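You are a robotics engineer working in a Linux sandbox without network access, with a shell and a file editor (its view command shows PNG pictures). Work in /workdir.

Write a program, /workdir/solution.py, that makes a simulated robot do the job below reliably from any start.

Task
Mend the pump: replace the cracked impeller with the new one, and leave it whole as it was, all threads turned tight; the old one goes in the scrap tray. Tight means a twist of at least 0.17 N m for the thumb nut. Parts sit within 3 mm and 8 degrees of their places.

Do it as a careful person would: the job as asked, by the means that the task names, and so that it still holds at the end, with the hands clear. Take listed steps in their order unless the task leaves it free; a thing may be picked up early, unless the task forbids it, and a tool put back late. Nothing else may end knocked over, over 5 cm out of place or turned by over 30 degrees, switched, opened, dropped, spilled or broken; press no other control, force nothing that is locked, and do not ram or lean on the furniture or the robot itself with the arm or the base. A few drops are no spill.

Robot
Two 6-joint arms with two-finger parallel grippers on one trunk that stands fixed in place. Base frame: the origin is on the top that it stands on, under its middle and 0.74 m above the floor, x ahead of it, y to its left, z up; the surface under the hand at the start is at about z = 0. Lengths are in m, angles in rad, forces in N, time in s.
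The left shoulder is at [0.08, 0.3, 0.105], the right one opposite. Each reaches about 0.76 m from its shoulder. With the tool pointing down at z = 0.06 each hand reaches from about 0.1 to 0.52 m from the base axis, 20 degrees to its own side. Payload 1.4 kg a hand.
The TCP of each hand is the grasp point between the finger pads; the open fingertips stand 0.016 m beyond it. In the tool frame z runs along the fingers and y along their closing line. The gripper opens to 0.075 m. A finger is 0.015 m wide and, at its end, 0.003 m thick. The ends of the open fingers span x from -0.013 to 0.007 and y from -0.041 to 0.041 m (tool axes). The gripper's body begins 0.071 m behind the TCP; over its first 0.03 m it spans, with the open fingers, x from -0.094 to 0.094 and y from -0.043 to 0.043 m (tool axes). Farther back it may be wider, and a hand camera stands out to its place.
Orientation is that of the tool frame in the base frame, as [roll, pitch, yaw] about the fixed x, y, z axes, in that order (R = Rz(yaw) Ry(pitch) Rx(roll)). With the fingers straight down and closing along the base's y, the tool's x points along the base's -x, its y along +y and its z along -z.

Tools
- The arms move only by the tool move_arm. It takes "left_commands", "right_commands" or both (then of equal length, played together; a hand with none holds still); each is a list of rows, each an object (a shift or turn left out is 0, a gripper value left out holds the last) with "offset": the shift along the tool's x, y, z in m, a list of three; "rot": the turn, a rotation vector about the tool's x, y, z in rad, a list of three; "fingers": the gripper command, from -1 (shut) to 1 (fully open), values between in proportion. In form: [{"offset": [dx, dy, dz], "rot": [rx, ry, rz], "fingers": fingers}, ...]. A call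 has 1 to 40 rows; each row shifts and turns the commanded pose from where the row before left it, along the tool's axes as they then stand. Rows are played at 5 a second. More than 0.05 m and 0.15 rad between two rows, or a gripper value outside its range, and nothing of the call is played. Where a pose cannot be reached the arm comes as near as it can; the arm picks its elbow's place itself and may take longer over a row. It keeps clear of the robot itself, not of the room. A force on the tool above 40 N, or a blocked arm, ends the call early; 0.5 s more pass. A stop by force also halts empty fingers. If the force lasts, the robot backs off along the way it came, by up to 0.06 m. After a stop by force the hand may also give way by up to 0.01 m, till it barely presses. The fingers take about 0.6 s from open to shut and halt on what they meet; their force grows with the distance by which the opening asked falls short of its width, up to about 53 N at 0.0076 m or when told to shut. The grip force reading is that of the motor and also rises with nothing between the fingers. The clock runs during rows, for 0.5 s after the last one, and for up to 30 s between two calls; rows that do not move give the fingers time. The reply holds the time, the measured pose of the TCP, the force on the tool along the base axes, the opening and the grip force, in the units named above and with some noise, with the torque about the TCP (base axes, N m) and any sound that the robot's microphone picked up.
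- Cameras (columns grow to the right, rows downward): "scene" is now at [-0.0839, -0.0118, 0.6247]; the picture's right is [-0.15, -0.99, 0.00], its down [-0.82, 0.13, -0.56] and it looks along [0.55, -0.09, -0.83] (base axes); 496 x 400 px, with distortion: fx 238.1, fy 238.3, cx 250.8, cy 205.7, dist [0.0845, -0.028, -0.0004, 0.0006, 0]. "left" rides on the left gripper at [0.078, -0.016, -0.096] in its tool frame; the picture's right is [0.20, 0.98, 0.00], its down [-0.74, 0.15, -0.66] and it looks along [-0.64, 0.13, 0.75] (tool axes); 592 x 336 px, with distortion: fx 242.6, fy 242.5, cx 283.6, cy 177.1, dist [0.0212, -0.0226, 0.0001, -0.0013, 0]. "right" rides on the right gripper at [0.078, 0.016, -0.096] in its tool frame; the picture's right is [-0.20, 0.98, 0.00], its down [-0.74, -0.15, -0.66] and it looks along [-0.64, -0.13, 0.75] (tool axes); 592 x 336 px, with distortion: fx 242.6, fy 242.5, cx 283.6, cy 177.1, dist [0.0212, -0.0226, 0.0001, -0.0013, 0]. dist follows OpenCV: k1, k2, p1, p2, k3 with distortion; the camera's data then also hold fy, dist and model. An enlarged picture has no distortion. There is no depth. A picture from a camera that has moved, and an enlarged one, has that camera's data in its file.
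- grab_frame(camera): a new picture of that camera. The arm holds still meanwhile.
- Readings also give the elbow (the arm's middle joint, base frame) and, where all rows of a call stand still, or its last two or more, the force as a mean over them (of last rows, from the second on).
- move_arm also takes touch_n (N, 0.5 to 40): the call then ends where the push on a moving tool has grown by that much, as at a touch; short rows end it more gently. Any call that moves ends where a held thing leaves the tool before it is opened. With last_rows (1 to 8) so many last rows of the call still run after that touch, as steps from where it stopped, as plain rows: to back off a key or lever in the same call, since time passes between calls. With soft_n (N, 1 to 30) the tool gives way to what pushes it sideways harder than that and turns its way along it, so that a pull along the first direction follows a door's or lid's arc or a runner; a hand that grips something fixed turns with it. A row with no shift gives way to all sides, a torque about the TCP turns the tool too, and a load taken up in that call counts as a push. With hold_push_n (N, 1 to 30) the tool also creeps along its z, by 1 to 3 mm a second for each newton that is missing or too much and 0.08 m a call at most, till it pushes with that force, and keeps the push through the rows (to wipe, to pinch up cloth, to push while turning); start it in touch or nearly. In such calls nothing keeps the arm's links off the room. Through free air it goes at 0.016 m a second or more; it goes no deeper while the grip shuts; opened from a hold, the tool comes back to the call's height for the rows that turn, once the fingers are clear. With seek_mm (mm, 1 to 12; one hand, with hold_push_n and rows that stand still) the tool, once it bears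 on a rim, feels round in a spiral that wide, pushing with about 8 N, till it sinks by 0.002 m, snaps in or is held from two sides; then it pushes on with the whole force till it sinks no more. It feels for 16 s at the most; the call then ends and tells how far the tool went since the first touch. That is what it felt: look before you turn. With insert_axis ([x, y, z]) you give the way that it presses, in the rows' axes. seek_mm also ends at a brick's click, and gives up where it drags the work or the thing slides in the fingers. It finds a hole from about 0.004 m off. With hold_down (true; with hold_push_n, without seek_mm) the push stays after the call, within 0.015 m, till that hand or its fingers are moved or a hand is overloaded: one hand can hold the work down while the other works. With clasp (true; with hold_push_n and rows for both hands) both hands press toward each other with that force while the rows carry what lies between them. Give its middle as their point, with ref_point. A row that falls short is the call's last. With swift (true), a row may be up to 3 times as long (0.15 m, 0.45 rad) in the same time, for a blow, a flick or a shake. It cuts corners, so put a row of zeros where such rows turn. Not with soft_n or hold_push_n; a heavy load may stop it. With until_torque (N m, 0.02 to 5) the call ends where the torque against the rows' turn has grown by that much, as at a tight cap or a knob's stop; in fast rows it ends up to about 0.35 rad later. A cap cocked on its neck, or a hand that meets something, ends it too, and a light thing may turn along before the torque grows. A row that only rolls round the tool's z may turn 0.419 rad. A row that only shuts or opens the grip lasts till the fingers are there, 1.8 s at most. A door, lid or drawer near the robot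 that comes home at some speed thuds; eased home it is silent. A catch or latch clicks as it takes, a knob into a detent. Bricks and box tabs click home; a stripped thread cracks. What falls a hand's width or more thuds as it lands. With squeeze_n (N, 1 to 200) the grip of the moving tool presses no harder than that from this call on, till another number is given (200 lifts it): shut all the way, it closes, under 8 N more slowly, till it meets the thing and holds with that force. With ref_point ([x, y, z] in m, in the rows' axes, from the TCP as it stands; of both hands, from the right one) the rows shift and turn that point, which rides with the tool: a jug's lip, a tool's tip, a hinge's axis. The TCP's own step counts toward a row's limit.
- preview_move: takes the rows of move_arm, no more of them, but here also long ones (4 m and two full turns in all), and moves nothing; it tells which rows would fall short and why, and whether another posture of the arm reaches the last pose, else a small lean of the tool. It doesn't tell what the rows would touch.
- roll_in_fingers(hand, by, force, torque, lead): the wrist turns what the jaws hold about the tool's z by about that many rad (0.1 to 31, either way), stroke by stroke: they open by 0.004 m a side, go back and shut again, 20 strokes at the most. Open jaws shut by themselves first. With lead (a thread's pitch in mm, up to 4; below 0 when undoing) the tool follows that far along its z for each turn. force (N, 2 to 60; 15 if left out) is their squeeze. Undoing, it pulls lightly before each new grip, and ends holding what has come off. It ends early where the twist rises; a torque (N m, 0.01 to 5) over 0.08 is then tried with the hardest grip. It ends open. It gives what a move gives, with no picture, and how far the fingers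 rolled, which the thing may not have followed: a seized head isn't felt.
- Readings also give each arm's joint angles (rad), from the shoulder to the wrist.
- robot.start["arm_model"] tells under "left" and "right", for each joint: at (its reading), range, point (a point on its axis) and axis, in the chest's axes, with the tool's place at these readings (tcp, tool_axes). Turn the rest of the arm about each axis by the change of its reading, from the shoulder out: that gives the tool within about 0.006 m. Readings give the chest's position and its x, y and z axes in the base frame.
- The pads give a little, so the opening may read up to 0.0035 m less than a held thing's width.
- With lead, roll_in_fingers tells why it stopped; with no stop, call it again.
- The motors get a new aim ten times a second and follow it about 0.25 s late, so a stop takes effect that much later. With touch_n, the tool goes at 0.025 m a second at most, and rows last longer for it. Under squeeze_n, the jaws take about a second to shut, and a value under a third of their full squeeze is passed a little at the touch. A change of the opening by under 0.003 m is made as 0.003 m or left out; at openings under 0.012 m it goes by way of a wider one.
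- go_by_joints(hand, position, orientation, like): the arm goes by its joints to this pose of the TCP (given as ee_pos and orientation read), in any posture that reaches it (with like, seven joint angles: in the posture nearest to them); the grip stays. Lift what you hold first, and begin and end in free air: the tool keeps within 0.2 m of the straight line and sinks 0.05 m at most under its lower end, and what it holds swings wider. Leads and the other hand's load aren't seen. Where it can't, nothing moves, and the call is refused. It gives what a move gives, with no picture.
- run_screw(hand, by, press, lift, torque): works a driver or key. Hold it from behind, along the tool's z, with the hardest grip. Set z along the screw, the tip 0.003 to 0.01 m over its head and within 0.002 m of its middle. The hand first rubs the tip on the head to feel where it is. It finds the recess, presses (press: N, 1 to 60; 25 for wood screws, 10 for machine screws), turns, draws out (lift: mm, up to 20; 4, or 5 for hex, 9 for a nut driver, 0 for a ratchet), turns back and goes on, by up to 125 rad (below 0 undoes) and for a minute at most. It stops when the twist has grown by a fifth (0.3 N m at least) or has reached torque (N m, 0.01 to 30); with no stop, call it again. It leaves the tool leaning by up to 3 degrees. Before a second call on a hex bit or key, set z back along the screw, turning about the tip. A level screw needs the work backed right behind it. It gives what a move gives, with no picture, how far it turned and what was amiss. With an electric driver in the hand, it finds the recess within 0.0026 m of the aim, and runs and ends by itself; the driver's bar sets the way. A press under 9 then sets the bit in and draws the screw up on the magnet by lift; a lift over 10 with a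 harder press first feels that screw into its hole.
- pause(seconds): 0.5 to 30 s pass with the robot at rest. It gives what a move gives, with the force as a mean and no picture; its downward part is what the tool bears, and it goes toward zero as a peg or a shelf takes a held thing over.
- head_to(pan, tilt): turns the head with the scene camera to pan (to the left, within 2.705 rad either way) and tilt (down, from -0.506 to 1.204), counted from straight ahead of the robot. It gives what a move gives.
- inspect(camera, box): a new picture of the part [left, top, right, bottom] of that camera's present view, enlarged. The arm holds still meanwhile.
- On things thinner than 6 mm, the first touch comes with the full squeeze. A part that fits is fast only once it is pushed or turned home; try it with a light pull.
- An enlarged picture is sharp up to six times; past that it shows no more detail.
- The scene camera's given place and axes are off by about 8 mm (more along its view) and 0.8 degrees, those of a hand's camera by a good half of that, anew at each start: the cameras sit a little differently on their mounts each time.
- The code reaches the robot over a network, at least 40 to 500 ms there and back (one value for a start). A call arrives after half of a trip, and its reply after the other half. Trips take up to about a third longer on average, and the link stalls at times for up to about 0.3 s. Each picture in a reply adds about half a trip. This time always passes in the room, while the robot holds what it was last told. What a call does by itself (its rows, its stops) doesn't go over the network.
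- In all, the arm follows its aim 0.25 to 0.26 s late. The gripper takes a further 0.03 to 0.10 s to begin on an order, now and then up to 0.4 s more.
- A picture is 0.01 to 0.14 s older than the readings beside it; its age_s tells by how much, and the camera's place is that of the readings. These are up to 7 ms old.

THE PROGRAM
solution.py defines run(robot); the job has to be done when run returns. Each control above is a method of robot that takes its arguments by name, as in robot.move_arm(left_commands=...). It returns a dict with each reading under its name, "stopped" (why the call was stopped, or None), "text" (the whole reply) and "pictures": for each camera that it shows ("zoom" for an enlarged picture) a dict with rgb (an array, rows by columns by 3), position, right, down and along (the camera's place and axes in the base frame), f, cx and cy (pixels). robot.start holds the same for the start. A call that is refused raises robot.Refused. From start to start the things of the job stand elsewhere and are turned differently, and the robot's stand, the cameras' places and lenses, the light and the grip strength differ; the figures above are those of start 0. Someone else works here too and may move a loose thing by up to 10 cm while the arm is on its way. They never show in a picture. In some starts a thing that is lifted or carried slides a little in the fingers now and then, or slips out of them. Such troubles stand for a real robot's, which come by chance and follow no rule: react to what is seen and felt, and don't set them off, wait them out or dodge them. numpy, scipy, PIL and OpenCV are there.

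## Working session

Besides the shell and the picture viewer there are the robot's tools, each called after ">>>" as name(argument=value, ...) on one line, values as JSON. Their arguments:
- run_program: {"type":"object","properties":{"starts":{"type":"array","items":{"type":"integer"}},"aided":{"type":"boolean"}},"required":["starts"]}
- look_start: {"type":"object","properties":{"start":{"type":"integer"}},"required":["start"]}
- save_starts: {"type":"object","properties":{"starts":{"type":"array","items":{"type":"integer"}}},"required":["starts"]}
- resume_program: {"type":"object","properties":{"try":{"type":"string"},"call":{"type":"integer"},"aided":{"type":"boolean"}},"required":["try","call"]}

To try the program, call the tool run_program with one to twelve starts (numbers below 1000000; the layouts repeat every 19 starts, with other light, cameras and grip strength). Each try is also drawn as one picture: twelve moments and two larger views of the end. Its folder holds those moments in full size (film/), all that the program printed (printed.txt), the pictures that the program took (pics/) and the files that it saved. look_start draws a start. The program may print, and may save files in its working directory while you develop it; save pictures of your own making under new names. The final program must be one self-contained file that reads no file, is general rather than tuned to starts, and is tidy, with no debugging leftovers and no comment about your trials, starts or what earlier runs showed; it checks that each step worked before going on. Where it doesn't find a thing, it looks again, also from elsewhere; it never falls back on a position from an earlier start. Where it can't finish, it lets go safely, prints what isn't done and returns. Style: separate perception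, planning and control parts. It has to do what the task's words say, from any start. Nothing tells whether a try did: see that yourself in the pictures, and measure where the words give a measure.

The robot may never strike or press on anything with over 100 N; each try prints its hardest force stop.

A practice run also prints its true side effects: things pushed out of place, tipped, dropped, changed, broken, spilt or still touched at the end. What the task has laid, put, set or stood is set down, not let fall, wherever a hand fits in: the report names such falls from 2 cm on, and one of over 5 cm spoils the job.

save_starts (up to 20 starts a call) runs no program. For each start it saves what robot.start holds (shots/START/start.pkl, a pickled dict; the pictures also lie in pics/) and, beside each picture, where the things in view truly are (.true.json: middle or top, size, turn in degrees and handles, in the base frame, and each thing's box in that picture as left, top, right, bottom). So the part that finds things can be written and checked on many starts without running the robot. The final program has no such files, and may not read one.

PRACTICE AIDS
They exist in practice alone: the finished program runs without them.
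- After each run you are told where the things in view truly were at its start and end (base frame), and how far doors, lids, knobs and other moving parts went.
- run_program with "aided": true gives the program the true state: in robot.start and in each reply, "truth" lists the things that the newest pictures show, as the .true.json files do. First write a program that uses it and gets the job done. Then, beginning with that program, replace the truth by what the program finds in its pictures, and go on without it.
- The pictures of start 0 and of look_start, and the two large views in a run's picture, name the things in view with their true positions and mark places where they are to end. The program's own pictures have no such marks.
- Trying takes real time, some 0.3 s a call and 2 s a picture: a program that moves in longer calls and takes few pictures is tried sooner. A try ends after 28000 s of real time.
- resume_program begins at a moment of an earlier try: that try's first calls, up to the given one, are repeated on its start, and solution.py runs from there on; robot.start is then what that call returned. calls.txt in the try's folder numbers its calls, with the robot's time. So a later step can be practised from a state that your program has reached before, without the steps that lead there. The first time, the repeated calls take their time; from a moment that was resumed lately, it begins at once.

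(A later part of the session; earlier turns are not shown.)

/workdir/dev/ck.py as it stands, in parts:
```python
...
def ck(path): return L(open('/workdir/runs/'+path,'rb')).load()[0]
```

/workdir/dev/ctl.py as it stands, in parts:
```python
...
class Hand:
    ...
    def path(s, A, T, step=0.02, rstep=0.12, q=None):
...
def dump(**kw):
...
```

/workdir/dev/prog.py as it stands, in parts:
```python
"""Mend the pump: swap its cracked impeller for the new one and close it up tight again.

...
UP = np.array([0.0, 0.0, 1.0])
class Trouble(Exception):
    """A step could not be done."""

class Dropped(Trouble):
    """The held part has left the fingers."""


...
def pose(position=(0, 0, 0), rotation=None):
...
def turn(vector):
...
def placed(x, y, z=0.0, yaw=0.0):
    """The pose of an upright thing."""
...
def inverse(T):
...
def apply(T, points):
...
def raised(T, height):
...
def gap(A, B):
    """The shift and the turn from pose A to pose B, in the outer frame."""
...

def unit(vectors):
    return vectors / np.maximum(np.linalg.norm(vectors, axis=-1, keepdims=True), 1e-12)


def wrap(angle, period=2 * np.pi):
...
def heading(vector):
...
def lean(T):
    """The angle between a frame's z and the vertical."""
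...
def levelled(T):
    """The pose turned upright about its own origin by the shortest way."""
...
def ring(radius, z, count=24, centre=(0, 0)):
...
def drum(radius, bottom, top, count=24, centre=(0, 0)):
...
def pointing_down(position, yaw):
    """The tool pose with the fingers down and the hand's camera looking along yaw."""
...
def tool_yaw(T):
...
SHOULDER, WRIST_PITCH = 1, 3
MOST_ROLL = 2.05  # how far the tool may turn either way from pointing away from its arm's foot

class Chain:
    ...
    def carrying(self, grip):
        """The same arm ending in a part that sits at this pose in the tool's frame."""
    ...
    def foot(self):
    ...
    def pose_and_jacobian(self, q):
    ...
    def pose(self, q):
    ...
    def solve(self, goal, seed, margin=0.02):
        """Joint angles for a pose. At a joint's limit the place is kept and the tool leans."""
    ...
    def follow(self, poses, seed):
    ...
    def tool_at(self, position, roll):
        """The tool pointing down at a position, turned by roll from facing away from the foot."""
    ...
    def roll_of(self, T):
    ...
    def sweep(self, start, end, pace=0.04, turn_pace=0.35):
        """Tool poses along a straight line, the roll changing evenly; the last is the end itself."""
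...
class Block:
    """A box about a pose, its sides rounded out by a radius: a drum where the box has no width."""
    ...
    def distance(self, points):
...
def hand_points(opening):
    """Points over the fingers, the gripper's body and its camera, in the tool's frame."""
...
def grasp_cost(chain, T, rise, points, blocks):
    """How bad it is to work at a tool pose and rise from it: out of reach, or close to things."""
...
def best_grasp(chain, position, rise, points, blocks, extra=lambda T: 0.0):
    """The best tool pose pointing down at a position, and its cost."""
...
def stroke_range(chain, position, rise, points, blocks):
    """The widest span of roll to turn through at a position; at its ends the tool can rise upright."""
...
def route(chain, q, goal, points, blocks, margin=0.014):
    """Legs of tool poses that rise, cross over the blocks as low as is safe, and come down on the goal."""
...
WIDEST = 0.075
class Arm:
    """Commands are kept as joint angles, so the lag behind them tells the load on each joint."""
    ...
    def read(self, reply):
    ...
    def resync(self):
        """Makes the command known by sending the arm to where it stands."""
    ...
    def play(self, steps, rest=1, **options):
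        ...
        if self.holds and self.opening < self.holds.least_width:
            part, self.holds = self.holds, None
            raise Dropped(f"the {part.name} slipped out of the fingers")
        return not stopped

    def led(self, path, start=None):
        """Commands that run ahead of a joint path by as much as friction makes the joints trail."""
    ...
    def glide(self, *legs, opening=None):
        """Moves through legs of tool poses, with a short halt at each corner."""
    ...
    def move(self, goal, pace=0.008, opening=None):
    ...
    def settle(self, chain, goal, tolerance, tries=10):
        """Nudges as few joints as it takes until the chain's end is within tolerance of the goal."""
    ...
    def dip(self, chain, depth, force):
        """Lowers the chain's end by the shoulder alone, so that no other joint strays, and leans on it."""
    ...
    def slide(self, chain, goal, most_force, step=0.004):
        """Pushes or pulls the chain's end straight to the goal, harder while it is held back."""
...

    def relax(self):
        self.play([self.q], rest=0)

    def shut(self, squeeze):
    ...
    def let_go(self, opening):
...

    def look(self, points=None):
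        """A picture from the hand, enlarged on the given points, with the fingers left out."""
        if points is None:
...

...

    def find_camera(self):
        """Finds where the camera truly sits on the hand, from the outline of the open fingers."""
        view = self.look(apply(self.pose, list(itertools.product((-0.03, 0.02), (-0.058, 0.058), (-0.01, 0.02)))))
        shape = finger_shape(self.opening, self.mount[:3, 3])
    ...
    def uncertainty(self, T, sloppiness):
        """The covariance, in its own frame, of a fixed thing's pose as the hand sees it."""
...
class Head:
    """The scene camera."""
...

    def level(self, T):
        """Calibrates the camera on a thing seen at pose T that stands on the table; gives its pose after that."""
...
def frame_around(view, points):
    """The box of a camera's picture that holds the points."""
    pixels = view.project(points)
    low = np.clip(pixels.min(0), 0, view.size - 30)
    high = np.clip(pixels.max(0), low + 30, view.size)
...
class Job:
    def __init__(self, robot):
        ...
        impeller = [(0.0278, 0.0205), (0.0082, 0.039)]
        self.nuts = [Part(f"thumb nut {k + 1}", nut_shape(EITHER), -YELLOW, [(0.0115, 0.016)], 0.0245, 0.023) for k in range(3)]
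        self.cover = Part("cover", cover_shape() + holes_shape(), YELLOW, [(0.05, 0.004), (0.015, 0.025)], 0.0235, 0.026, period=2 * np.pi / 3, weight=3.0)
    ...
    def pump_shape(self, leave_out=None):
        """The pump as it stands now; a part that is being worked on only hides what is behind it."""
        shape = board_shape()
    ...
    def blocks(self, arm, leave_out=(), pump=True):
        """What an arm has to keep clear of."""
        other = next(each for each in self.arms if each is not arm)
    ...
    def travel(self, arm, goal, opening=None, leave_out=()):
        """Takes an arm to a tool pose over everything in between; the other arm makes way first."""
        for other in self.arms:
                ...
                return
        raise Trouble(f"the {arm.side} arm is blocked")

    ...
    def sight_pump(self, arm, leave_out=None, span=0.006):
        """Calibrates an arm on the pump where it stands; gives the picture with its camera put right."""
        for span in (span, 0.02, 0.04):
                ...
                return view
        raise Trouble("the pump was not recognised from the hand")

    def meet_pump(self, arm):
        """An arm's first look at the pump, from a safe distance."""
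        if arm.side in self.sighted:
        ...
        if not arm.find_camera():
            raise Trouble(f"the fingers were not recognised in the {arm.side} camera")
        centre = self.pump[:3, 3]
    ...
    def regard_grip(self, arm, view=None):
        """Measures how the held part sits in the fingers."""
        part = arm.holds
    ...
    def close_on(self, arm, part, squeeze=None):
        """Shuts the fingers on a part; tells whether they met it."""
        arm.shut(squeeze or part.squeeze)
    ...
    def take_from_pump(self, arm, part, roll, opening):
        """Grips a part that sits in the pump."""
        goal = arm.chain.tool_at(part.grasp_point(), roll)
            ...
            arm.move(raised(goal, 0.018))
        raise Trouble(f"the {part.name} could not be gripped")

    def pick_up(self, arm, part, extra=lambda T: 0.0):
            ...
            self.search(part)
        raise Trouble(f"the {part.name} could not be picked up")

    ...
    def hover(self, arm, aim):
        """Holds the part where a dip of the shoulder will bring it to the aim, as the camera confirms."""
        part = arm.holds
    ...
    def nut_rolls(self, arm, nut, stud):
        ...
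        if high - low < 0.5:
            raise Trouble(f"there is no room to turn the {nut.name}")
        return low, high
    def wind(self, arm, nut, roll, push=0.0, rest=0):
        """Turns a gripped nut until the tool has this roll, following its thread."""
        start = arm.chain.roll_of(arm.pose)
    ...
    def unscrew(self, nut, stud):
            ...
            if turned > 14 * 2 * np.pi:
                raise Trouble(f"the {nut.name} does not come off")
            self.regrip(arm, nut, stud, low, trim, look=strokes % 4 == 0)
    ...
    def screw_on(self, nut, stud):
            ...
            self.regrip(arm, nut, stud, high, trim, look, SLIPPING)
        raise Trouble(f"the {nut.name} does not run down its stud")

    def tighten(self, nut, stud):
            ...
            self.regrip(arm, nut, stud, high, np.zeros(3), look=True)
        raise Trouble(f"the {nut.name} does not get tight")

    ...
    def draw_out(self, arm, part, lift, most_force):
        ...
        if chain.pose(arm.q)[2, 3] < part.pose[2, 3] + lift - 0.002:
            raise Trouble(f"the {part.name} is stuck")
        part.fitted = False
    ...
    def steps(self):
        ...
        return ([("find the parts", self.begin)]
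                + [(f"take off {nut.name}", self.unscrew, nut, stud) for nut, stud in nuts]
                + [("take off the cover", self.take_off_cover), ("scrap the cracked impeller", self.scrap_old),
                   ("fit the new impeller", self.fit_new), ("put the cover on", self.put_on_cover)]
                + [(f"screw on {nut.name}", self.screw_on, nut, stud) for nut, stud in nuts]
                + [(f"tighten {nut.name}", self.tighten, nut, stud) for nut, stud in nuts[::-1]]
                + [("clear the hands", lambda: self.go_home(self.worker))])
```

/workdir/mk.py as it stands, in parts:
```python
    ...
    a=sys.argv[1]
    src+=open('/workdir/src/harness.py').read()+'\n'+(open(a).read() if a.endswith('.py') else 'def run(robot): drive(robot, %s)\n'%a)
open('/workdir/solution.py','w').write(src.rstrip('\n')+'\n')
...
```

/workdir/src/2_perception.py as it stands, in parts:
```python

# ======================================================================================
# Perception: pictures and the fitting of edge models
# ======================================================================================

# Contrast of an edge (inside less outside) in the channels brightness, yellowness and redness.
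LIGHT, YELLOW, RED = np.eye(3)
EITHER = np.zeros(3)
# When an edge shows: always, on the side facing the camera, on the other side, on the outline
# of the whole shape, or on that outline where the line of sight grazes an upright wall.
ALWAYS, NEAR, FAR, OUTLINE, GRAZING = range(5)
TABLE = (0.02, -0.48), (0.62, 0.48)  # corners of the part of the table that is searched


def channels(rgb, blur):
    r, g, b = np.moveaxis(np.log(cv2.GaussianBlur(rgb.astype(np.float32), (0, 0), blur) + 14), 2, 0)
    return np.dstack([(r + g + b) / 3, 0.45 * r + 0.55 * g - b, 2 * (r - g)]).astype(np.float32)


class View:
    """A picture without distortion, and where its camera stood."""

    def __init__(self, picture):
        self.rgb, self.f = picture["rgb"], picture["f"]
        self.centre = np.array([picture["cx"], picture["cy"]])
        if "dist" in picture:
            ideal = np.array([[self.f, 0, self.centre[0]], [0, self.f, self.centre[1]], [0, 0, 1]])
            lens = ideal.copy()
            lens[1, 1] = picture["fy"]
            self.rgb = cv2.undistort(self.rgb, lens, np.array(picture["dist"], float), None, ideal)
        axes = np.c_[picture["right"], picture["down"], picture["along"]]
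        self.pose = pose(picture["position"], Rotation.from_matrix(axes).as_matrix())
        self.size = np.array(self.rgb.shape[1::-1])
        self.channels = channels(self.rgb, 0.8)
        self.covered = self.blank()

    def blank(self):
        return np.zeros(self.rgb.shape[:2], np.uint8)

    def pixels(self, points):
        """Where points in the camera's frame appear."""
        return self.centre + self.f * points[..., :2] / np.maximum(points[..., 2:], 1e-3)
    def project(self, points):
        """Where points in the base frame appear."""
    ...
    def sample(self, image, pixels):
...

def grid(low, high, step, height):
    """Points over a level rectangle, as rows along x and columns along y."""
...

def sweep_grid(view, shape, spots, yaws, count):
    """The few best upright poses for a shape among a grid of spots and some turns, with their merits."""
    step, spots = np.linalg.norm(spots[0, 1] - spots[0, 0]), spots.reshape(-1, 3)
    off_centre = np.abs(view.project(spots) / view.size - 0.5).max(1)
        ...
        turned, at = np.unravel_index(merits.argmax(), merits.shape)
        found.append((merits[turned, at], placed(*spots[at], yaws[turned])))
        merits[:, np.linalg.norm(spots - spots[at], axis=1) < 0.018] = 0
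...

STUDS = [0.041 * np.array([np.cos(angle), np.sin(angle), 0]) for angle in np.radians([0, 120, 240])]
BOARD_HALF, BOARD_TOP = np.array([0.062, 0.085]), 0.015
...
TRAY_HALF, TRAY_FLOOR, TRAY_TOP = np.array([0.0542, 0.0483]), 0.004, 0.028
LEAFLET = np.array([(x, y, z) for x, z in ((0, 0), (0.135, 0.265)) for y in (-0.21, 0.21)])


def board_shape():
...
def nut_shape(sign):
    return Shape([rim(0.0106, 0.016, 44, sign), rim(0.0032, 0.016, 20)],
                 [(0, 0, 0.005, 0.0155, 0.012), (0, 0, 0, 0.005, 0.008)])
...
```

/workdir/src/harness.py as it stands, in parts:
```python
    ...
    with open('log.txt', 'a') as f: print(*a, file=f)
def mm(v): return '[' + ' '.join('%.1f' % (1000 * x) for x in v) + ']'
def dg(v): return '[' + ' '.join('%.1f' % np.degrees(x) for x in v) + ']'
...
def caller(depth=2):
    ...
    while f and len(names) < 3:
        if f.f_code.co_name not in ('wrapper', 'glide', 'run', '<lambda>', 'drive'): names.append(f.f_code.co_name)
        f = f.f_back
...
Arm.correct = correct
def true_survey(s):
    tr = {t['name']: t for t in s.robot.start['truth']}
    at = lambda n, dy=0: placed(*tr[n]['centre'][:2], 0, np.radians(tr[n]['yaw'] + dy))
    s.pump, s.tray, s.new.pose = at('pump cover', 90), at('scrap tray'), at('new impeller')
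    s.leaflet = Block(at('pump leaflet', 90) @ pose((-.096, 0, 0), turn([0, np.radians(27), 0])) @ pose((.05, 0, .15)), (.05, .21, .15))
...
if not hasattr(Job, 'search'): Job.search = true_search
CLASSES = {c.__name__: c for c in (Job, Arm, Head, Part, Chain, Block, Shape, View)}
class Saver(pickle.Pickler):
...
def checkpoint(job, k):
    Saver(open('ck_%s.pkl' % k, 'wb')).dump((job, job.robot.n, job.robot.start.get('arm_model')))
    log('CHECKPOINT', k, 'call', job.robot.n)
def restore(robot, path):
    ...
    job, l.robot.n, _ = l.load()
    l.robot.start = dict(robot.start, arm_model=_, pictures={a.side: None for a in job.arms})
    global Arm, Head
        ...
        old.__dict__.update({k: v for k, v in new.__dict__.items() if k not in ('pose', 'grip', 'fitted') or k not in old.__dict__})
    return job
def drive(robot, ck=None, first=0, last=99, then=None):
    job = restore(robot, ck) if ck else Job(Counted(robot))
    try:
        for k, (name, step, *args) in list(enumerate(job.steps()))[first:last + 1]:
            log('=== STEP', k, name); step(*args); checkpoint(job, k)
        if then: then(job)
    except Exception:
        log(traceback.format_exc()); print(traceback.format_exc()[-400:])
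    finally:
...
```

View /tmp/a.png

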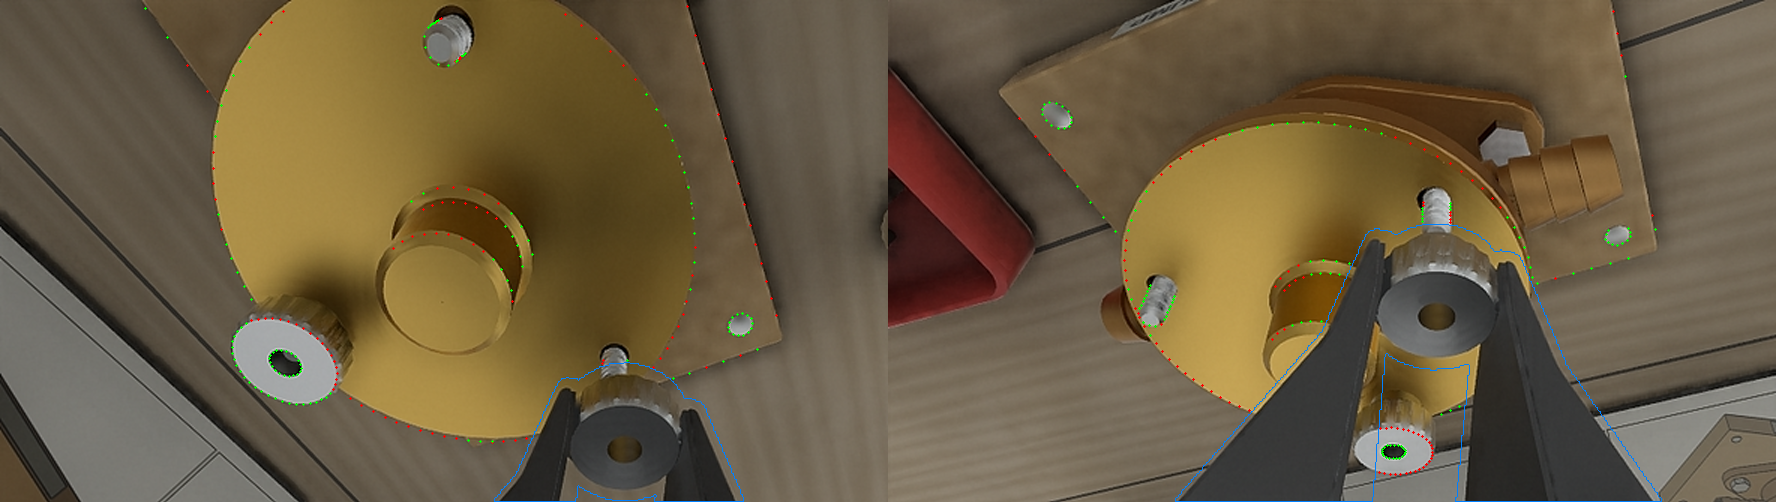

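```bash
cd /workdir && python - <<'EOF'
def edit(path):
    global s,cur
    cur=path; s=open(path).read()
def rep(a,b):
    global s
    assert s.count(a)==1,(s.count(a),a)
    s=s.replace(a,b)
def save(): open(cur,'w').write(s)
edit('src/1_geometry.py')
rep('''class Dropped(Trouble):
    """The held part has left the fingers."""
''','''class Lost(Trouble):
    """A thing is no longer where an arm had it or expected it."""

    def __init__(self, thing, arm, how):
        super().__init__(f"the {thing.name} {how}")
        self.thing, self.arm = thing, arm
''')
rep('''def unit(vectors):''','''def apart(A, B):
    """The level distance between two poses."""
    return np.linalg.norm(A[:2, 3] - B[:2, 3])


def unit(vectors):''')
save()

edit('src/2_perception.py')
a=s.index('def grid('); b=s.index('def sweep_grid(')
s=s[:a]+'''def grid(area, step):
    """Points on the table between two corners, as rows along x and columns along y."""
    x, y = np.meshgrid(*(np.arange(start, end, step) for start, end in zip(*area)), indexing="ij")
    return np.dstack([x, y, 0 * x])


def blobs(view, colour, spots, height, count):
    """Poses on a grid of spots where a patch of colour, some 16 steps wide, stands out at a height above them."""
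    pixels = view.project(spots + height * UP)
    shown = np.all((pixels > 0) & (pixels < view.size - 1), axis=2) & (view.sample(view.covered, pixels) == 0)
    if not shown.any():
        return []
    value = view.sample(view.channels @ colour, pixels)
    value = np.where(shown, value - np.median(value[shown]), 0).astype(np.float32)
    strength = cv2.GaussianBlur(value, (0, 0), 4) - cv2.GaussianBlur(value, (0, 0), 10).clip(0) * 1.5
    peaks = shown & (strength > 0.05) & (strength == cv2.dilate(strength, np.ones((17, 17))))
    return [pose(spot) for spot in spots[peaks][np.argsort(-strength[peaks])[:count]]]


'''+s[b:]
rep('''among a grid of spots and some turns, with their merits."""''','''among a grid of spots and some turns."""''')
rep('''np.linalg.norm(spots[0, 1] - spots[0, 0]), spots''','''spots[0, 1, 1] - spots[0, 0, 1], spots''')
rep('''found.append((merits[turned, at], placed(*spots[at], yaws[turned])))''','''found.append(placed(*spots[at], yaws[turned]))''')
rep('''rim(0.0106, 0.016, 44, sign), rim(0.0032, 0.016, 20)]''','''rim(0.01055, 0.016, 44, sign), rim(0.0032, 0.016, 20)]''')
rep('''STUDS = [''','''VANE_ANGLE = np.pi / 6  # of an impeller in the pump
STUDS = [''')
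s+='''

# ======================================================================================
# Perception: the loose things
# ======================================================================================

FIRM, SLIPPING = 200, 30  # squeezes: the hardest, and one that slips before a nut is strained


class Thing:
    """Something loose. Its bulk is given as tiers of (radius, bottom, top); period is the turn after
    which it looks the same, and marks are small features that alone tell that turn."""
    colour = period = marks = None

    def __init__(self, name):
        self.name, self.pose = name, None
        self.radius, self.height = max(tier[0] for tier in self.tiers), self.tiers[-1][2]

    def solids(self, T, margin=0.0):
        return [apply(T, drum(radius + margin, bottom - margin / 2, top + margin / 2)) for radius, bottom, top in self.tiers]

    def bounds(self, T, margin=0.0):
        return np.vstack(self.solids(T, margin))

    def turns(self):
        """The turns about its axis that a search has to try."""
        return np.arange(-self.period / 2, self.period / 2, 0.12) if self.period and not self.marks else (0.0,)

    def candidates(self, view, area, ground):
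        """Poses in an area where a picture suggests it; ground lifts points onto what they stand over."""
        spots = ground(grid(area, self.radius / 8))
        if self.colour is None:
            return sweep_grid(view, self.shape, spots, self.turns(), 3)
        return blobs(view, self.colour, spots, self.tiers[0][2] * 0.6, 3)

    def measure(self, view, guess, span, spread, any_turn=False, squash=None):
        """Fits it to a picture near a guess; spread is how far it may stray: level, in height and in lean."""
        level, height, tilt = spread
        spread = (level, level, height, tilt, tilt, 1e-3 if not self.period else 30 if any_turn else 0.1)
        fit = locate(view, self.shape, guess, span, 1.3 * height, self.turns() if any_turn else (0.0,), spread, squash)
        if self.marks and fit.support > 0.3:
            fit = locate(view, self.shape, best_turn(view, self.marks, fit.pose, self.period), 0.001, spread=spread[:5] + (0.02,))
        return fit


class Tray(Thing):
    shape, colour, period = tray_shape(), RED, np.pi
    tiers = [(0.06, 0, TRAY_TOP)]

    def contains(self, points):
        return np.all(np.abs(apply(inverse(self.pose), points)[..., :2]) < TRAY_HALF, axis=-1)


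class Part(Thing):
    """A part of the pump. Its foot first meets the pump at the height entry and is home at seat; seated
    is what shows of it there. It is held hold_at above its foot, where it is width wide."""
    squeeze, soft, weight, turn_play = FIRM, False, 0.0, 0.05

    def __init__(self, name, axis=np.zeros(3), fitted=True):
        super().__init__(name)
        self.axis, self.fitted, self.grip = axis, fitted, None
        self.least_width, self.open_width = self.width * (0.3 if self.soft else 0.75), self.width + 0.02
        self.headroom = self.height - self.hold_at + 0.016  # the rise that takes the fingertips off it

    def grasp_point(self):
        return apply(self.pose, self.hold_at * UP)


class Nut(Part):
    shape, seated = nut_shape(EITHER), nut_shape(-YELLOW)
    tiers = [(0.008, 0, 0.005), (0.0115, 0.005, 0.016)]
    hold_at, width, turn_play = 0.0245, 0.023, 0.3
    seat, entry, push = COVER_TOP, STUD_TIP, 2


class Cover(Part):
    shape, seated, marks = cover_shape() + holes_shape(), cover_shape(), holes_shape()
    colour, period = YELLOW, 2 * np.pi / 3
    tiers = [(0.05, 0, 0.004), (0.015, 0.004, 0.025)]
    hold_at, width, weight, turn_play = 0.0235, 0.026, 3.0, 0.012
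    seat, entry, push = FLANGE, STUD_TIP, 8


class Impeller(Part):
    shape, seated, period = impeller_shape(EITHER), seated_shape(), np.pi / 3
    tiers = [(0.0275, 0, 0.0205), (0.0082, 0.0205, 0.039)]
    hold_at, width = 0.042, 0.016
    seat, entry, push = SEAT, SHAFT_TIP, 30


class NewImpeller(Impeller):
    shape, colour = impeller_shape(-YELLOW), -YELLOW
    squeeze, soft = 12, True
'''
save()

edit('src/4_control.py')
rep('''            part, self.holds = self.holds, None
            raise Dropped(f"the {part.name} slipped out of the fingers")''','''            part, self.holds = self.holds, None
            part.pose = levelled(self.pose @ part.grip)
            raise Lost(part, self, "slipped out of the fingers")''')
rep('''    def relax(self):''','''    def seek(self, force):
        """Feels round in a small spiral until the held part sinks in."""
        self.play([], rest=5, hold_push_n=force, seek_mm=4)
        self.resync()

    def relax(self):''')
a=s.index('    def look(self, points=None):\n        """A picture from the hand'); b=s.index('    def find_camera(')
s=s[:a]+'''    def picture(self, points):
        """A picture from the hand, enlarged on the given points."""
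        self.lens.pose = self.pose @ self.mount
        view = View(self.robot.inspect(camera=self.side, box=frame_around(self.lens, points))["pictures"]["zoom"])
        view.pose = self.lens.pose
        return view

    def look(self, points):
        """Such a picture with the fingers left out."""
        return self.picture(points).covering([apply(self.pose, corners) for corners in finger_solids(self.opening)])

    def past_load(self, view):
        return view.covering(self.holds.solids(self.pose @ self.holds.grip), 0.002) if self.holds else view

'''+s[b:]
rep("view = self.look(apply(self.pose, list(","view = self.picture(apply(self.pose, list(")
a=s.index('    def look(self, points=None):\n        """A picture from the head'); b=s.index('    def level(')
s=s[:a]+'''    def look(self, points):
        """A picture from the head, enlarged on the given points."""
        aimed = copy.copy(self.lens)
        aimed.pose = aimed.pose @ self.mount
        view = View(self.robot.inspect(camera="scene", box=frame_around(aimed, points))["pictures"]["zoom"])
        view.pose = view.pose @ self.mount
        return view

    def glances(self):
        """Whole pictures: first as the head stands, then turned to other parts of the table."""
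        for aim in (None, (0.0, 1.0), (0.6, 1.0), (-0.6, 1.0), (0.0, 0.8)):
            if aim:
                self.robot.head_to(pan=aim[0], tilt=aim[1])
            self.lens = View(self.robot.grab_frame(camera="scene")["pictures"]["scene"])
            yield copy.copy(self.lens)

'''+s[b:]
rep("pixels = view.project(points)\n","pixels = view.project(points).reshape(-1, 2)\n")
save()
edit('src/3_planning.py')
rep("MOST_ROLL = 2.05","MOST_ROLL = 2.0")
save()
EOF
cat > src/5_job.py <<'EOF'


# ======================================================================================
# The bench: what is where, and how to find out
# ======================================================================================

class Bench:
    """The pump's pose defines the frame in which the arms, once calibrated on it, and all things stand."""

    def __init__(self, robot):
        self.head, self.arms = Head(robot), [Arm(robot, side) for side in ("left", "right")]
        self.nuts = [Nut(f"thumb nut {k + 1}", stud) for k, stud in enumerate(STUDS)]
        self.cover, self.tray = Cover("cover"), Tray("scrap tray")
        self.old, self.new = Impeller("cracked impeller"), NewImpeller("new impeller", fitted=False)
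        self.parts = self.nuts + [self.cover, self.old, self.new]
        self.pump = self.leaflet = None

    def other(self, arm):
        return self.arms[arm is self.arms[0]]

    def in_pump(self, part, z):
        """A part's pose on its axis in the pump, turned as it was built in."""
        return self.pump @ placed(*part.axis[:2], z, VANE_ANGLE * isinstance(part, Impeller))

    def standing(self):
        """The parts whose places are known and which are not in a hand."""
        return [part for part in self.parts if part.pose is not None and all(arm.holds is not part for arm in self.arms)]

    def pump_shape(self, leave_out=None):
        """The pump as it stands now; a part that is being worked on only hides what is behind it."""
        closed = self.cover.fitted or leave_out is self.cover
        shape = board_shape() if closed else board_shape() + flange_shape()
        for nut in self.nuts:
            if not nut.fitted and nut is not leave_out:
                shape += stud_shape(COVER_TOP if closed else FLANGE).mapped(shift=nut.axis)
        for part in self.parts:
            if part.fitted:
                seated = part.seated.mapped(shift=part.axis + (part.seat if part.pose is None else part.pose[2, 3]) * UP)
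                if part is leave_out or isinstance(part, Impeller):
                    seated = Shape(posts=seated.posts)
                shape += seated.loosened() if part is self.cover else seated
        return shape

    def blocks(self, arm, leave_out=(), pump=True):
        """What an arm has to keep clear of."""
        found = [Block(self.leaflet @ pose(rotation=turn([0, LEAFLET_LEAN, 0])) @ pose((0.05, 0, 0.15)), (0.05, 0.21, 0.15)),
                 Block(self.other(arm).pose @ pose((0, 0, -0.13)), (0.1, 0.055, 0.15)), Block.standing(np.eye(4), 1.0, radius=0.05)]
        found += [Block.standing(placed(*each.chain.foot[:2]), 0.15, radius=0.07) for each in self.arms]
        if self.tray.pose is not None and self.tray not in leave_out:
            found.append(Block.standing(self.tray.pose, TRAY_TOP, TRAY_HALF))
        if pump:
            found += [Block.standing(self.pump, BOARD_TOP + 0.002, BOARD_HALF), Block.standing(self.pump, 0.062, (0.014, 0.087)),
                      Block.standing(self.pump, COVER_TOP, radius=0.05)]
            found += [Block.standing(self.pump @ pose(stud), STUD_TIP, radius=0.005) for stud in STUDS]
        for part in self.standing():
            if part not in leave_out and (pump or not part.fitted):
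                found += [Block.standing(levelled(part.pose), top, radius=radius) for radius, _, top in part.tiers]
        return found

    def ground(self, spots):
        """Points of the table, lifted onto the tray's floor, the pump's board or the pump where they lie under these."""
        local = apply(inverse(self.pump), spots)[..., :2]
        heights = BOARD_TOP * np.all(np.abs(local) < BOARD_HALF, axis=-1)
        heights[np.linalg.norm(local, axis=-1) < 0.05] = COVER_TOP if self.cover.fitted else FLANGE
        if self.tray.pose is not None:
            heights[self.tray.contains(spots)] = TRAY_FLOOR
        return spots + heights[..., None] * UP

    def old_in_tray(self):
        return self.tray.contains(ring(0.02, 0, 8) + self.old.pose[:3, 3]).all() and self.old.pose[2, 3] < TRAY_FLOOR + 0.008

    # ---- looking from the head

    def find_pump(self):
        """Finds the leaflet, whose drawings would mislead, and then the pump; levels the head's camera on it."""
        stray = (0.03, 0.03, 0.015, 0.014, 0.014)
        for view in self.head.glances():
            guess, = sweep_grid(view, leaflet_shape(), grid(TABLE, 0.012), np.radians(np.arange(-60, 61, 4)), 1)
            leaflet = locate(view, leaflet_shape(), guess, 0.015, spread=(0.02, 0.02, 0.008, 0.014, 0.014, 0.1)).pose
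            for guess in blobs(view.covering([apply(leaflet, LEAFLET)]), YELLOW, grid(TABLE, 0.00625), COVER_TOP, 3):
                zoom = self.head.look(apply(guess, drum(0.12, 0, 0.06)))
                cover = locate(zoom, cover_shape(), raised(guess, FLANGE), 0.04, 0.01, spread=stray + (1e-3,))
                fit = locate(zoom, self.pump_shape(), raised(cover.pose, -FLANGE), 0.003, yaws=np.radians(np.arange(0, 360, 5)), spread=stray + (30,))
                if fit.support > 0.4:
                    self.pump = self.head.level(fit.pose)
                    view.pose = view.pose @ self.head.mount
                    self.leaflet = locate(view, leaflet_shape(), placed(*leaflet[:2, 3], 0, heading(leaflet[:3, 0])), 0.03,
                                          spread=(0.03, 0.03, 0.002, 0.004, 0.004, 0.1)).pose
                    return
        raise Trouble("the pump cannot be found")

    # ---- looking from either camera

    def spot(self, camera, thing, area):
        """Looks for a thing in an area, past all that is known to be something else; tells whether it is found."""
        known = [apply(self.leaflet, LEAFLET)]
        for part in self.standing():
            if part is not thing:
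                known += part.solids(part.pose)[part is self.cover and thing.colour is None:]

        def look(points):
            view = camera.look(points).covering(known)
            return view if camera is self.head else camera.past_load(view)
        ground = self.ground if thing is not self.tray else np.array
        for guess in thing.candidates(look(grid(area, 0.02)), area, ground):
            fit = thing.measure(look(thing.bounds(guess, 0.035)), guess, 0.02, (0.03, 0.0007, 0.005), any_turn=True)
            if fit.support > 0.5 and fit.count > 30:
                thing.pose = levelled(fit.pose)
                return True
        return False

    # ---- looking from a hand

    def sight_pump(self, arm, leave_out=None, span=0.006):
        """Calibrates an arm on the pump where it stands; gives the picture with its camera put right."""
        for span in (span, 0.02, 0.04):
            rings = [ring(0.061 + span, 0.06), ring(0.046 + span, 0.1)] + [ring(0.1, BOARD_TOP)] * (self.cover in (arm.holds, leave_out))
            view = arm.look(apply(self.pump, np.vstack(rings)))
            fit = locate(arm.past_load(view), self.pump_shape(leave_out), self.pump, span, 0.6 * span * (span > 0.01),
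                         spread=arm.uncertainty(self.pump, span))
            if fit.support > 0.45 and fit.count > 40:
                arm.correct(self.pump @ inverse(fit.pose) @ arm.pose)
                view.pose = arm.pose @ arm.mount
                return view
        raise Trouble("the pump was not recognised from the hand")

    def gauge(self, arm, part, span=0.004):
        """Measures how high a part stands on its axis in the pump; tells whether it is on that axis."""
        guess = pose(self.in_pump(part, part.pose[2, 3])[:3, 3], levelled(part.pose)[:3, :3])
        fit = locate(self.sight_pump(arm, part), part.seated, guess, span,
                     spread=(0.0003, 0.0003, 1.5 * span, 0.005, 0.005, 0.1 if isinstance(part, Impeller) else 1e-3))
        if fit.support < 0.35 or apart(fit.pose, guess) > 0.003:
            return False
        part.pose = pose(self.in_pump(part, fit.pose[2, 3])[:3, 3], levelled(fit.pose)[:3, :3])
        return True

    def regard(self, arm, thing, span, any_turn=False):
        """Measures a standing thing from close by; tells whether it is still about where it was."""
        view = arm.past_load(arm.look(thing.bounds(thing.pose, span + 0.008)))
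        fit = thing.measure(view, thing.pose, span, (0.02, 0.003, 0.01), any_turn)
        if fit.support > 0.45:
            thing.pose = fit.pose
        return fit.support > 0.45

    def regard_grip(self, arm, view=None):
        """Measures how the held part sits in the fingers."""
        part = arm.holds
        guess = arm.pose @ part.grip
        squash = (part.grip[1, :3], min((arm.opening + 0.0011) / part.width, 1)) if part.soft else None
        view = view or arm.look(part.bounds(guess, 0.015))
        for span, tilt in ((0.003, 0.03), (0.012, 0.15)):
            fit = part.measure(view, guess, span, (span, span, tilt), squash=squash)
            if fit.support > 0.55:
                part.grip = inverse(arm.pose) @ fit.pose
                return


# ======================================================================================
# Handling: moving about, searching, picking, placing and mating
# ======================================================================================

VIEWING_HEIGHT = 0.135


def around(spot, reach=0.14):
    return spot[:2] - reach, spot[:2] + reach


class Handling(Bench):
    def __init__(self, robot):
        super().__init__(robot)
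        self.sighted, self.away = [], []

    # ---- moving about

    def load_points(self, arm):
        points = hand_points(arm.opening)
        return np.vstack([points, arm.holds.bounds(arm.holds.grip)]) if arm.holds else points

    def travel(self, arm, goal, opening=None, leave_out=()):
        """Takes an arm to a tool pose over everything in between; the other arm makes way first."""
        self.go_home(self.other(arm))
        self.away = [arm]
        points = self.load_points(arm) if opening is None else np.vstack([hand_points(arm.opening), hand_points(opening)])
        arm.resync()
        if not arm.glide(*route(arm.chain, arm.q, goal, points, self.blocks(arm, leave_out)), opening=opening):
            raise Trouble(f"the {arm.side} arm is blocked")

    def go_home(self, arm):
        if arm in self.away:
            self.travel(arm, arm.home)
            self.away = []

    def clear_hands(self):
        for arm in self.arms:
            self.go_home(arm)

    def reach_cost(self, arm, position):
        return best_grasp(arm.chain, position, 0.01, hand_points(0.04), self.blocks(arm, pump=False)[:1])[1]

    def arm_for(self, *positions):
        return min(self.arms, key=lambda arm: sum(self.reach_cost(arm, position) + np.linalg.norm(position - arm.chain.foot)
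                                                  for position in positions))

    def meet_pump(self, arm):
        """An arm's first look at the pump, from a safe distance."""
        if arm in self.sighted:
            return
        if not arm.find_camera():
            raise Trouble(f"the fingers were not recognised in the {arm.side} camera")
        centre = self.pump[:3, 3]
        spot = centre + 0.04 * unit((arm.chain.foot - centre) * (1, 1, 0)) + 0.145 * UP
        self.travel(arm, best_grasp(arm.chain, spot, 0, hand_points(WIDEST), self.blocks(arm))[0])
        self.sight_pump(arm, span=0.035)
        self.sight_pump(arm)
        self.sighted.append(arm)

    # ---- searching

    def lookouts(self, near, arm):
        """Brings the cameras to one view after another, nearest first; yields each with the area it shows."""
        if arm:
            yield arm, around(near)
        self.clear_hands()
        yield self.head, around(near) if arm else TABLE
        places = sorted(grid(((0.17, -0.3), (0.45, 0.31)), 0.12).reshape(-1, 3), key=lambda place: np.linalg.norm(place - near))
        for place in places[:9]:
            arm = self.arm_for(place + VIEWING_HEIGHT * UP)
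            self.meet_pump(arm)
            tool, cost = best_grasp(arm.chain, place + VIEWING_HEIGHT * UP, 0, self.load_points(arm), self.blocks(arm))
            if cost < 20:
                self.travel(arm, tool)
                yield arm, around(place)
        self.clear_hands()
        for _ in self.head.glances():
            for place in places[::3]:
                yield self.head, around(place)

    def search(self, thing, arm=None):
        """Finds a thing whose place is not known; arm is the one that has just missed it."""
        last = self.pump if thing.pose is None else thing.pose
        if isinstance(thing, Part) and arm:
            thing.fitted = False
            if apart(last, self.in_pump(thing, 0)) < 0.03:
                thing.pose = pose(np.r_[last[:2, 3], (thing.seat + thing.entry) / 2], last[:3, :3])
                if self.gauge(arm, thing, 0.014):
                    thing.fitted = thing.pose[2, 3] < thing.entry - 0.003
                    return
        thing.pose = None
        if not any(self.spot(camera, thing, area) for camera, area in self.lookouts(last[:3, 3], arm)):
            raise Trouble(f"the {thing.name} cannot be found")
        if thing.marks:
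            thing.pose = thing.pose @ placed(0, 0, 0, thing.period * round(gap(thing.pose, last)[5] / thing.period))

    # ---- picking and placing

    def close_on(self, arm, part, squeeze=None):
        """Shuts the fingers on a part; tells whether they met it."""
        arm.shut(squeeze or part.squeeze)
        if not part.least_width < arm.opening < part.width + 0.003:
            return False
        if part.period is None:
            part.pose = placed(*part.pose[:3, 3], tool_yaw(arm.pose))
        arm.holds, part.grip = part, inverse(arm.pose) @ part.pose
        part.grip[1, 3] = 0
        return True

    def grip(self, arm, part, goal, opening):
        """Lowers the open fingers round a part that stands under them and shuts them; else backs off."""
        above = raised(goal, part.headroom + 0.004)
        if np.linalg.norm(gap(arm.pose, above)[:3]) > 0.004:
            arm.move(above, opening=opening)
        arm.settle(arm.chain, above, (0.0018, 0.0018, 0.005, 0.02, 0.02, 0.05), tries=4)
        arm.move(goal, 0.006)
        arm.settle(arm.chain, goal, (0.0025, 0.0025, 0.002, 0.02, 0.02, 0.05), tries=3)
        if abs(arm.pose[2, 3] - goal[2, 3]) < 0.004 and self.close_on(arm, part):
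            return True
        self.release(arm, part, opening)
        return False

    def release(self, arm, part, opening=None):
        """Opens the fingers round a part and rises from it."""
        arm.let_go(opening or part.open_width)
        arm.move(raised(arm.pose, part.headroom + 0.012), 0.012)

    def take_from_pump(self, arm, part, roll, opening):
        """Grips a part that sits in the pump."""
        self.meet_pump(arm)
        goal = arm.chain.tool_at(part.grasp_point(), roll)
        self.travel(arm, raised(goal, part.headroom + 0.01), opening)
        for _ in range(3):
            self.sight_pump(arm)
            if self.grip(arm, part, goal, opening):
                return
        raise Lost(part, arm, "could not be gripped")

    def pick_up(self, arm, part, extra=lambda T: 0.0):
        """Grips a part that stands loose and lifts it a little; extra is a further cost of each grasp."""
        self.meet_pump(arm)
        points, blocks = hand_points(part.open_width), self.blocks(arm, [part])
        for _ in range(3):
            for height, span in ((0.04, 0.02), (part.headroom + 0.008, 0.005)):
                goal, _ = best_grasp(arm.chain, part.grasp_point(), 0.04, points, blocks, extra)
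                self.travel(arm, raised(goal, height), part.open_width, [part] * (span < 0.01))
                if not self.regard(arm, part, span, any_turn=span > 0.01):
                    raise Lost(part, arm, "is no longer where it stood")
            if self.grip(arm, part, pointing_down(part.grasp_point(), tool_yaw(goal)), part.open_width):
                arm.move(raised(arm.pose, 0.015))
                return
        raise Trouble(f"the {part.name} could not be picked up")

    def fetch(self, arm, part, extra=lambda T: 0.0):
        """Picks a part up; where it stands out of this arm's reach, the other arm brings it nearer."""
        helper = self.other(arm)
        if self.reach_cost(arm, part.grasp_point()) > self.reach_cost(helper, part.grasp_point()) + 5:
            self.pick_up(helper, part)
            self.set_down(helper, self.resting_place(part, self.arms))
        self.pick_up(arm, part, extra)

    def resting_place(self, part, arms):
        """A free place on the table, near the pump and in easy reach of these arms."""
        spots = grid(((0.15, -0.33), (0.45, 0.34)), 0.015).reshape(-1, 3)
        blocks = self.blocks(arms[0], [part])
        room = np.min([block.distance(spots + 0.002 * UP) for block in blocks], axis=0) - part.radius
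        offset = spots - self.pump[:3, 3]
        costs = np.linalg.norm(offset, axis=1) + 0.3 * offset[:, 0].clip(0) + 2 * (0.045 - room).clip(0) + 20 * (0.02 - room).clip(0)
        for arm in arms:
            reach = np.linalg.norm((spots - arm.chain.foot)[:, :2], axis=1)
            costs += 3 * (0.2 - reach).clip(0) + 3 * (reach - 0.38).clip(0)

        def full_cost(k):
            return costs[k] + 0.05 * sum(best_grasp(arm.chain, spots[k] + part.hold_at * UP, 0.04, hand_points(part.open_width),
                                                    self.blocks(arm, [part]))[1] for arm in arms)
        return spots[min(np.argsort(costs)[:12], key=full_cost)]

    def carry_over(self, arm, spot, height, leave_out=()):
        """Brings the held part to a height above a spot; gives the pose in which it would stand there."""
        part = arm.holds
        tool, _ = best_grasp(arm.chain, spot + part.hold_at * UP, 0.04, hand_points(part.open_width), self.blocks(arm, leave_out))
        goal = pose(spot, levelled(tool @ part.grip)[:3, :3])
        self.travel(arm, raised(goal, height) @ inverse(part.grip), leave_out=leave_out)
        return goal

    def set_down(self, arm, spot, leave_out=()):
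        """Stands the held part on a spot, feeling for the surface, and sees that it stays there."""
        part = arm.holds
        goal = self.carry_over(arm, spot, 0.02, leave_out)
        self.regard_grip(arm)
        arm.move(raised(goal, 0.004) @ inverse(part.grip), 0.006)
        arm.slide(arm.chain.carrying(part.grip), raised(goal, -0.012), most_force=4)
        part.pose = levelled(arm.pose @ part.grip)
        self.release(arm, part)
        if not self.regard(arm, part, 0.008):
            raise Lost(part, arm, "does not stand where it was put")

    def put_aside(self, arm, part):
        """Leaves a part that has come off the pump standing on the table."""
        if not arm.holds and part.pose[2, 3] > 0.008:
            self.fetch(arm, part)
        if arm.holds:
            self.set_down(arm, self.resting_place(part, [arm]))

    def free_hands(self):
        """Lets go of whatever is held, where it is safe to, and rises clear."""
        for arm in self.away:
            if arm.holds and not arm.holds.fitted:
                self.put_aside(arm, arm.holds)
            else:
                arm.let_go(max(arm.opening, NUT_OPENING))
                arm.move(raised(arm.pose, 0.025), 0.012)

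    # ---- mating

    def hover(self, arm, aim):
        """Holds the part where a dip of the shoulder will bring it to the aim, as the camera confirms."""
        part = arm.holds
        tolerance = np.array([0.0008, 0.0008, 0.002, 0.02, 0.02, part.turn_play])
        for looks in range(5):
            self.regard_grip(arm, self.sight_pump(arm))
            chain = arm.chain.carrying(part.grip)
            q = chain.solve(aim, arm.q)
            q[SHOULDER] += 0.0055 / chain.pose_and_jacobian(q)[1][2, SHOULDER]
            miss = gap(chain.pose(arm.q), chain.pose(q))
            if looks == 4 or max(np.hypot(*miss[:2]) / tolerance[0], *np.abs(miss / tolerance)) < 1.4:
                return chain
            if np.linalg.norm(miss[:3]) > 0.005 or abs(miss[5]) > 0.05 + part.turn_play:
                arm.move(chain.pose(q) @ inverse(part.grip), 0.005)
            arm.settle(chain, chain.pose(q), tolerance, tries=5)

    def press_home(self, arm):
        """Pushes the held part straight down as far as it goes."""
        part = arm.holds
        chain = arm.chain.carrying(part.grip)
        now = levelled(chain.pose(arm.q))
        arm.slide(chain, raised(now, part.seat - 0.012 - now[2, 3]), part.push)

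    def mate(self, arm, contact):
        """Brings the held part to the pose where it meets the pump, feels for the fit and pushes it on."""
        part = arm.holds
        self.travel(arm, raised(contact, 0.012) @ inverse(part.grip) @ pose((-0.03 * (part is self.cover), 0, 0)))
        for _ in range(4):
            chain = self.hover(arm, contact)
            arm.dip(chain, chain.pose(arm.q)[2, 3] - part.entry + 0.005, force=1.5)
            arm.shut(FIRM)
            if chain.pose(arm.q)[2, 3] > part.entry - 0.003:
                arm.seek(max(part.push / 2, 3))
            self.press_home(arm)
            if chain.pose(arm.q)[2, 3] > part.entry - 0.008:
                self.regard_grip(arm, self.sight_pump(arm))
            now = levelled(arm.pose @ part.grip)
            if now[2, 3] < part.entry - 0.003 and apart(now, contact) < 0.004:
                part.fitted, part.pose = True, pose(self.in_pump(part, now[2, 3])[:3, 3], now[:3, :3])
                return
            arm.slide(chain, raised(now, part.entry + 0.007 - now[2, 3]), part.push + 4)
            arm.shut(part.squeeze)
        raise Trouble(f"the {part.name} would not go on")


# ======================================================================================
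# The job
# ======================================================================================

LEAD = 0.001 / (2 * np.pi)  # of the studs' thread, per radian
THREAD_START = 0.082        # height of a nut's foot where its thread takes
TIGHT, TWIST = 0.17, 0.29   # N m: the twist that is asked for, and the twist aimed at
NUT_OPENING = 0.034


class Job(Handling):
    """Each step starts from what is known at the time, so that it can be taken up again after a mishap."""

    def __init__(self, robot):
        super().__init__(robot)
        self.worker, self.drag = None, []

    def survey(self):
        self.find_pump()
        for part in self.nuts + [self.cover, self.old]:
            part.pose = self.in_pump(part, part.seat)
        self.worker = min(self.arms, key=lambda arm: np.linalg.norm(arm.chain.foot - self.pump[:3, 3]))
        self.search(self.tray)
        self.search(self.new)

    # ---- the thumb nuts

    def nut_rolls(self, arm, nut):
        position = self.in_pump(nut, COVER_TOP + 0.003 + nut.hold_at)[:3, 3]
        low, high = stroke_range(arm.chain, position, 0.012, hand_points(NUT_OPENING), self.blocks(arm, pump=False))
        if high - low < 0.5:
            raise Trouble(f"there is no room to turn the {nut.name}")
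        return low, high

    def wind(self, arm, nut, roll, push=0.0):
        """Turns a gripped nut until the tool has this roll, following its thread."""
        start = arm.chain.roll_of(arm.pose)
        centre = np.r_[nut.pose[:2, 3], arm.pose[2, 3]]
        poses = arm.chain.sweep(arm.chain.tool_at(centre, start),
                                arm.chain.tool_at(centre + ((roll - start) * LEAD - push) * UP, roll), turn_pace=0.38)
        arm.play(arm.led(arm.chain.follow(poses, arm.q)), rest=0)
        angle = wrap(arm.chain.roll_of(arm.pose) - roll) + roll - start
        nut.pose = raised(nut.pose, angle * LEAD)
        return angle

    def regrip(self, arm, nut, roll, trim, look, squeeze=FIRM):
        """Opens the fingers, swings them back round a nut and shuts them; trim learns what the swing misses by."""
        arm.holds = None
        goal = arm.chain.tool_at(nut.grasp_point(), roll)
        start = arm.chain.tool_at(nut.grasp_point(), arm.chain.roll_of(arm.pose))
        poses = arm.chain.sweep(start, pose(trim) @ goal, turn_pace=0.38)
        arm.play([arm.q, NUT_OPENING] + arm.led(arm.chain.follow(poses, arm.q)), rest=0)
        trim[:] = np.clip(trim + 0.5 * gap(arm.pose, goal)[:3], -0.003, 0.003)
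        for _ in range(2):
            if look:
                self.gauge(arm, nut)
            arm.settle(arm.chain, arm.chain.tool_at(nut.grasp_point(), roll), (0.0025, 0.0025, 0.0025, 0.025, 0.025, 0.1), tries=3)
            if self.close_on(arm, nut, squeeze):
                return
            arm.let_go(NUT_OPENING)
            look = True
        raise Lost(nut, arm, "could not be gripped")

    def lifts_off(self, arm, roll):
        """Pulls lightly on a gripped nut; tells whether it has left its stud."""
        height = arm.pose[2, 3]
        upright = arm.chain.tool_at(arm.pose[:3, 3], roll)
        arm.move(raised(upright, 0.007))
        if arm.pose[2, 3] > height + 0.0015:
            arm.slide(arm.chain, raised(upright, 0.011), most_force=7)
            if arm.pose[2, 3] > height + 0.007:
                return True
            arm.move(upright)
        return False

    def unscrew(self, nut):
        arm = self.worker
        if nut.fitted:
            low, high = self.nut_rolls(arm, nut)
            self.take_from_pump(arm, nut, low, NUT_OPENING)
            trim, turned = np.zeros(3), 0.0
            for strokes in itertools.count():
                turned += self.wind(arm, nut, high)
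                if nut.pose[2, 3] > THREAD_START - 0.0003 and self.lifts_off(arm, high):
                    break
                if turned > 12 * 2 * np.pi or strokes > 80:
                    raise Trouble(f"the {nut.name} does not come off")
                self.regrip(arm, nut, low, trim, look=strokes % 4 == 0)
            nut.fitted = False
        self.put_aside(arm, nut)

    def screw_on(self, nut):
        arm = self.worker
        low, high = self.nut_rolls(arm, nut)
        if nut.fitted:
            self.take_from_pump(arm, nut, high, NUT_OPENING)
        else:
            self.fetch(arm, nut)
            contact = self.in_pump(nut, nut.entry)[:3, 3]
            self.mate(arm, placed(*contact, tool_yaw(arm.chain.tool_at(contact, min(high, MOST_ROLL - 0.25)))))
        trim = np.zeros(3)
        for strokes in range(int(14 * 2 * np.pi / (high - low))):
            left, starting = (nut.pose[2, 3] - nut.seat) / LEAD, nut.pose[2, 3] > THREAD_START - 0.001
            self.wind(arm, nut, np.clip(high - left, low, high), push=0.002 * starting)
            if left < high - low:
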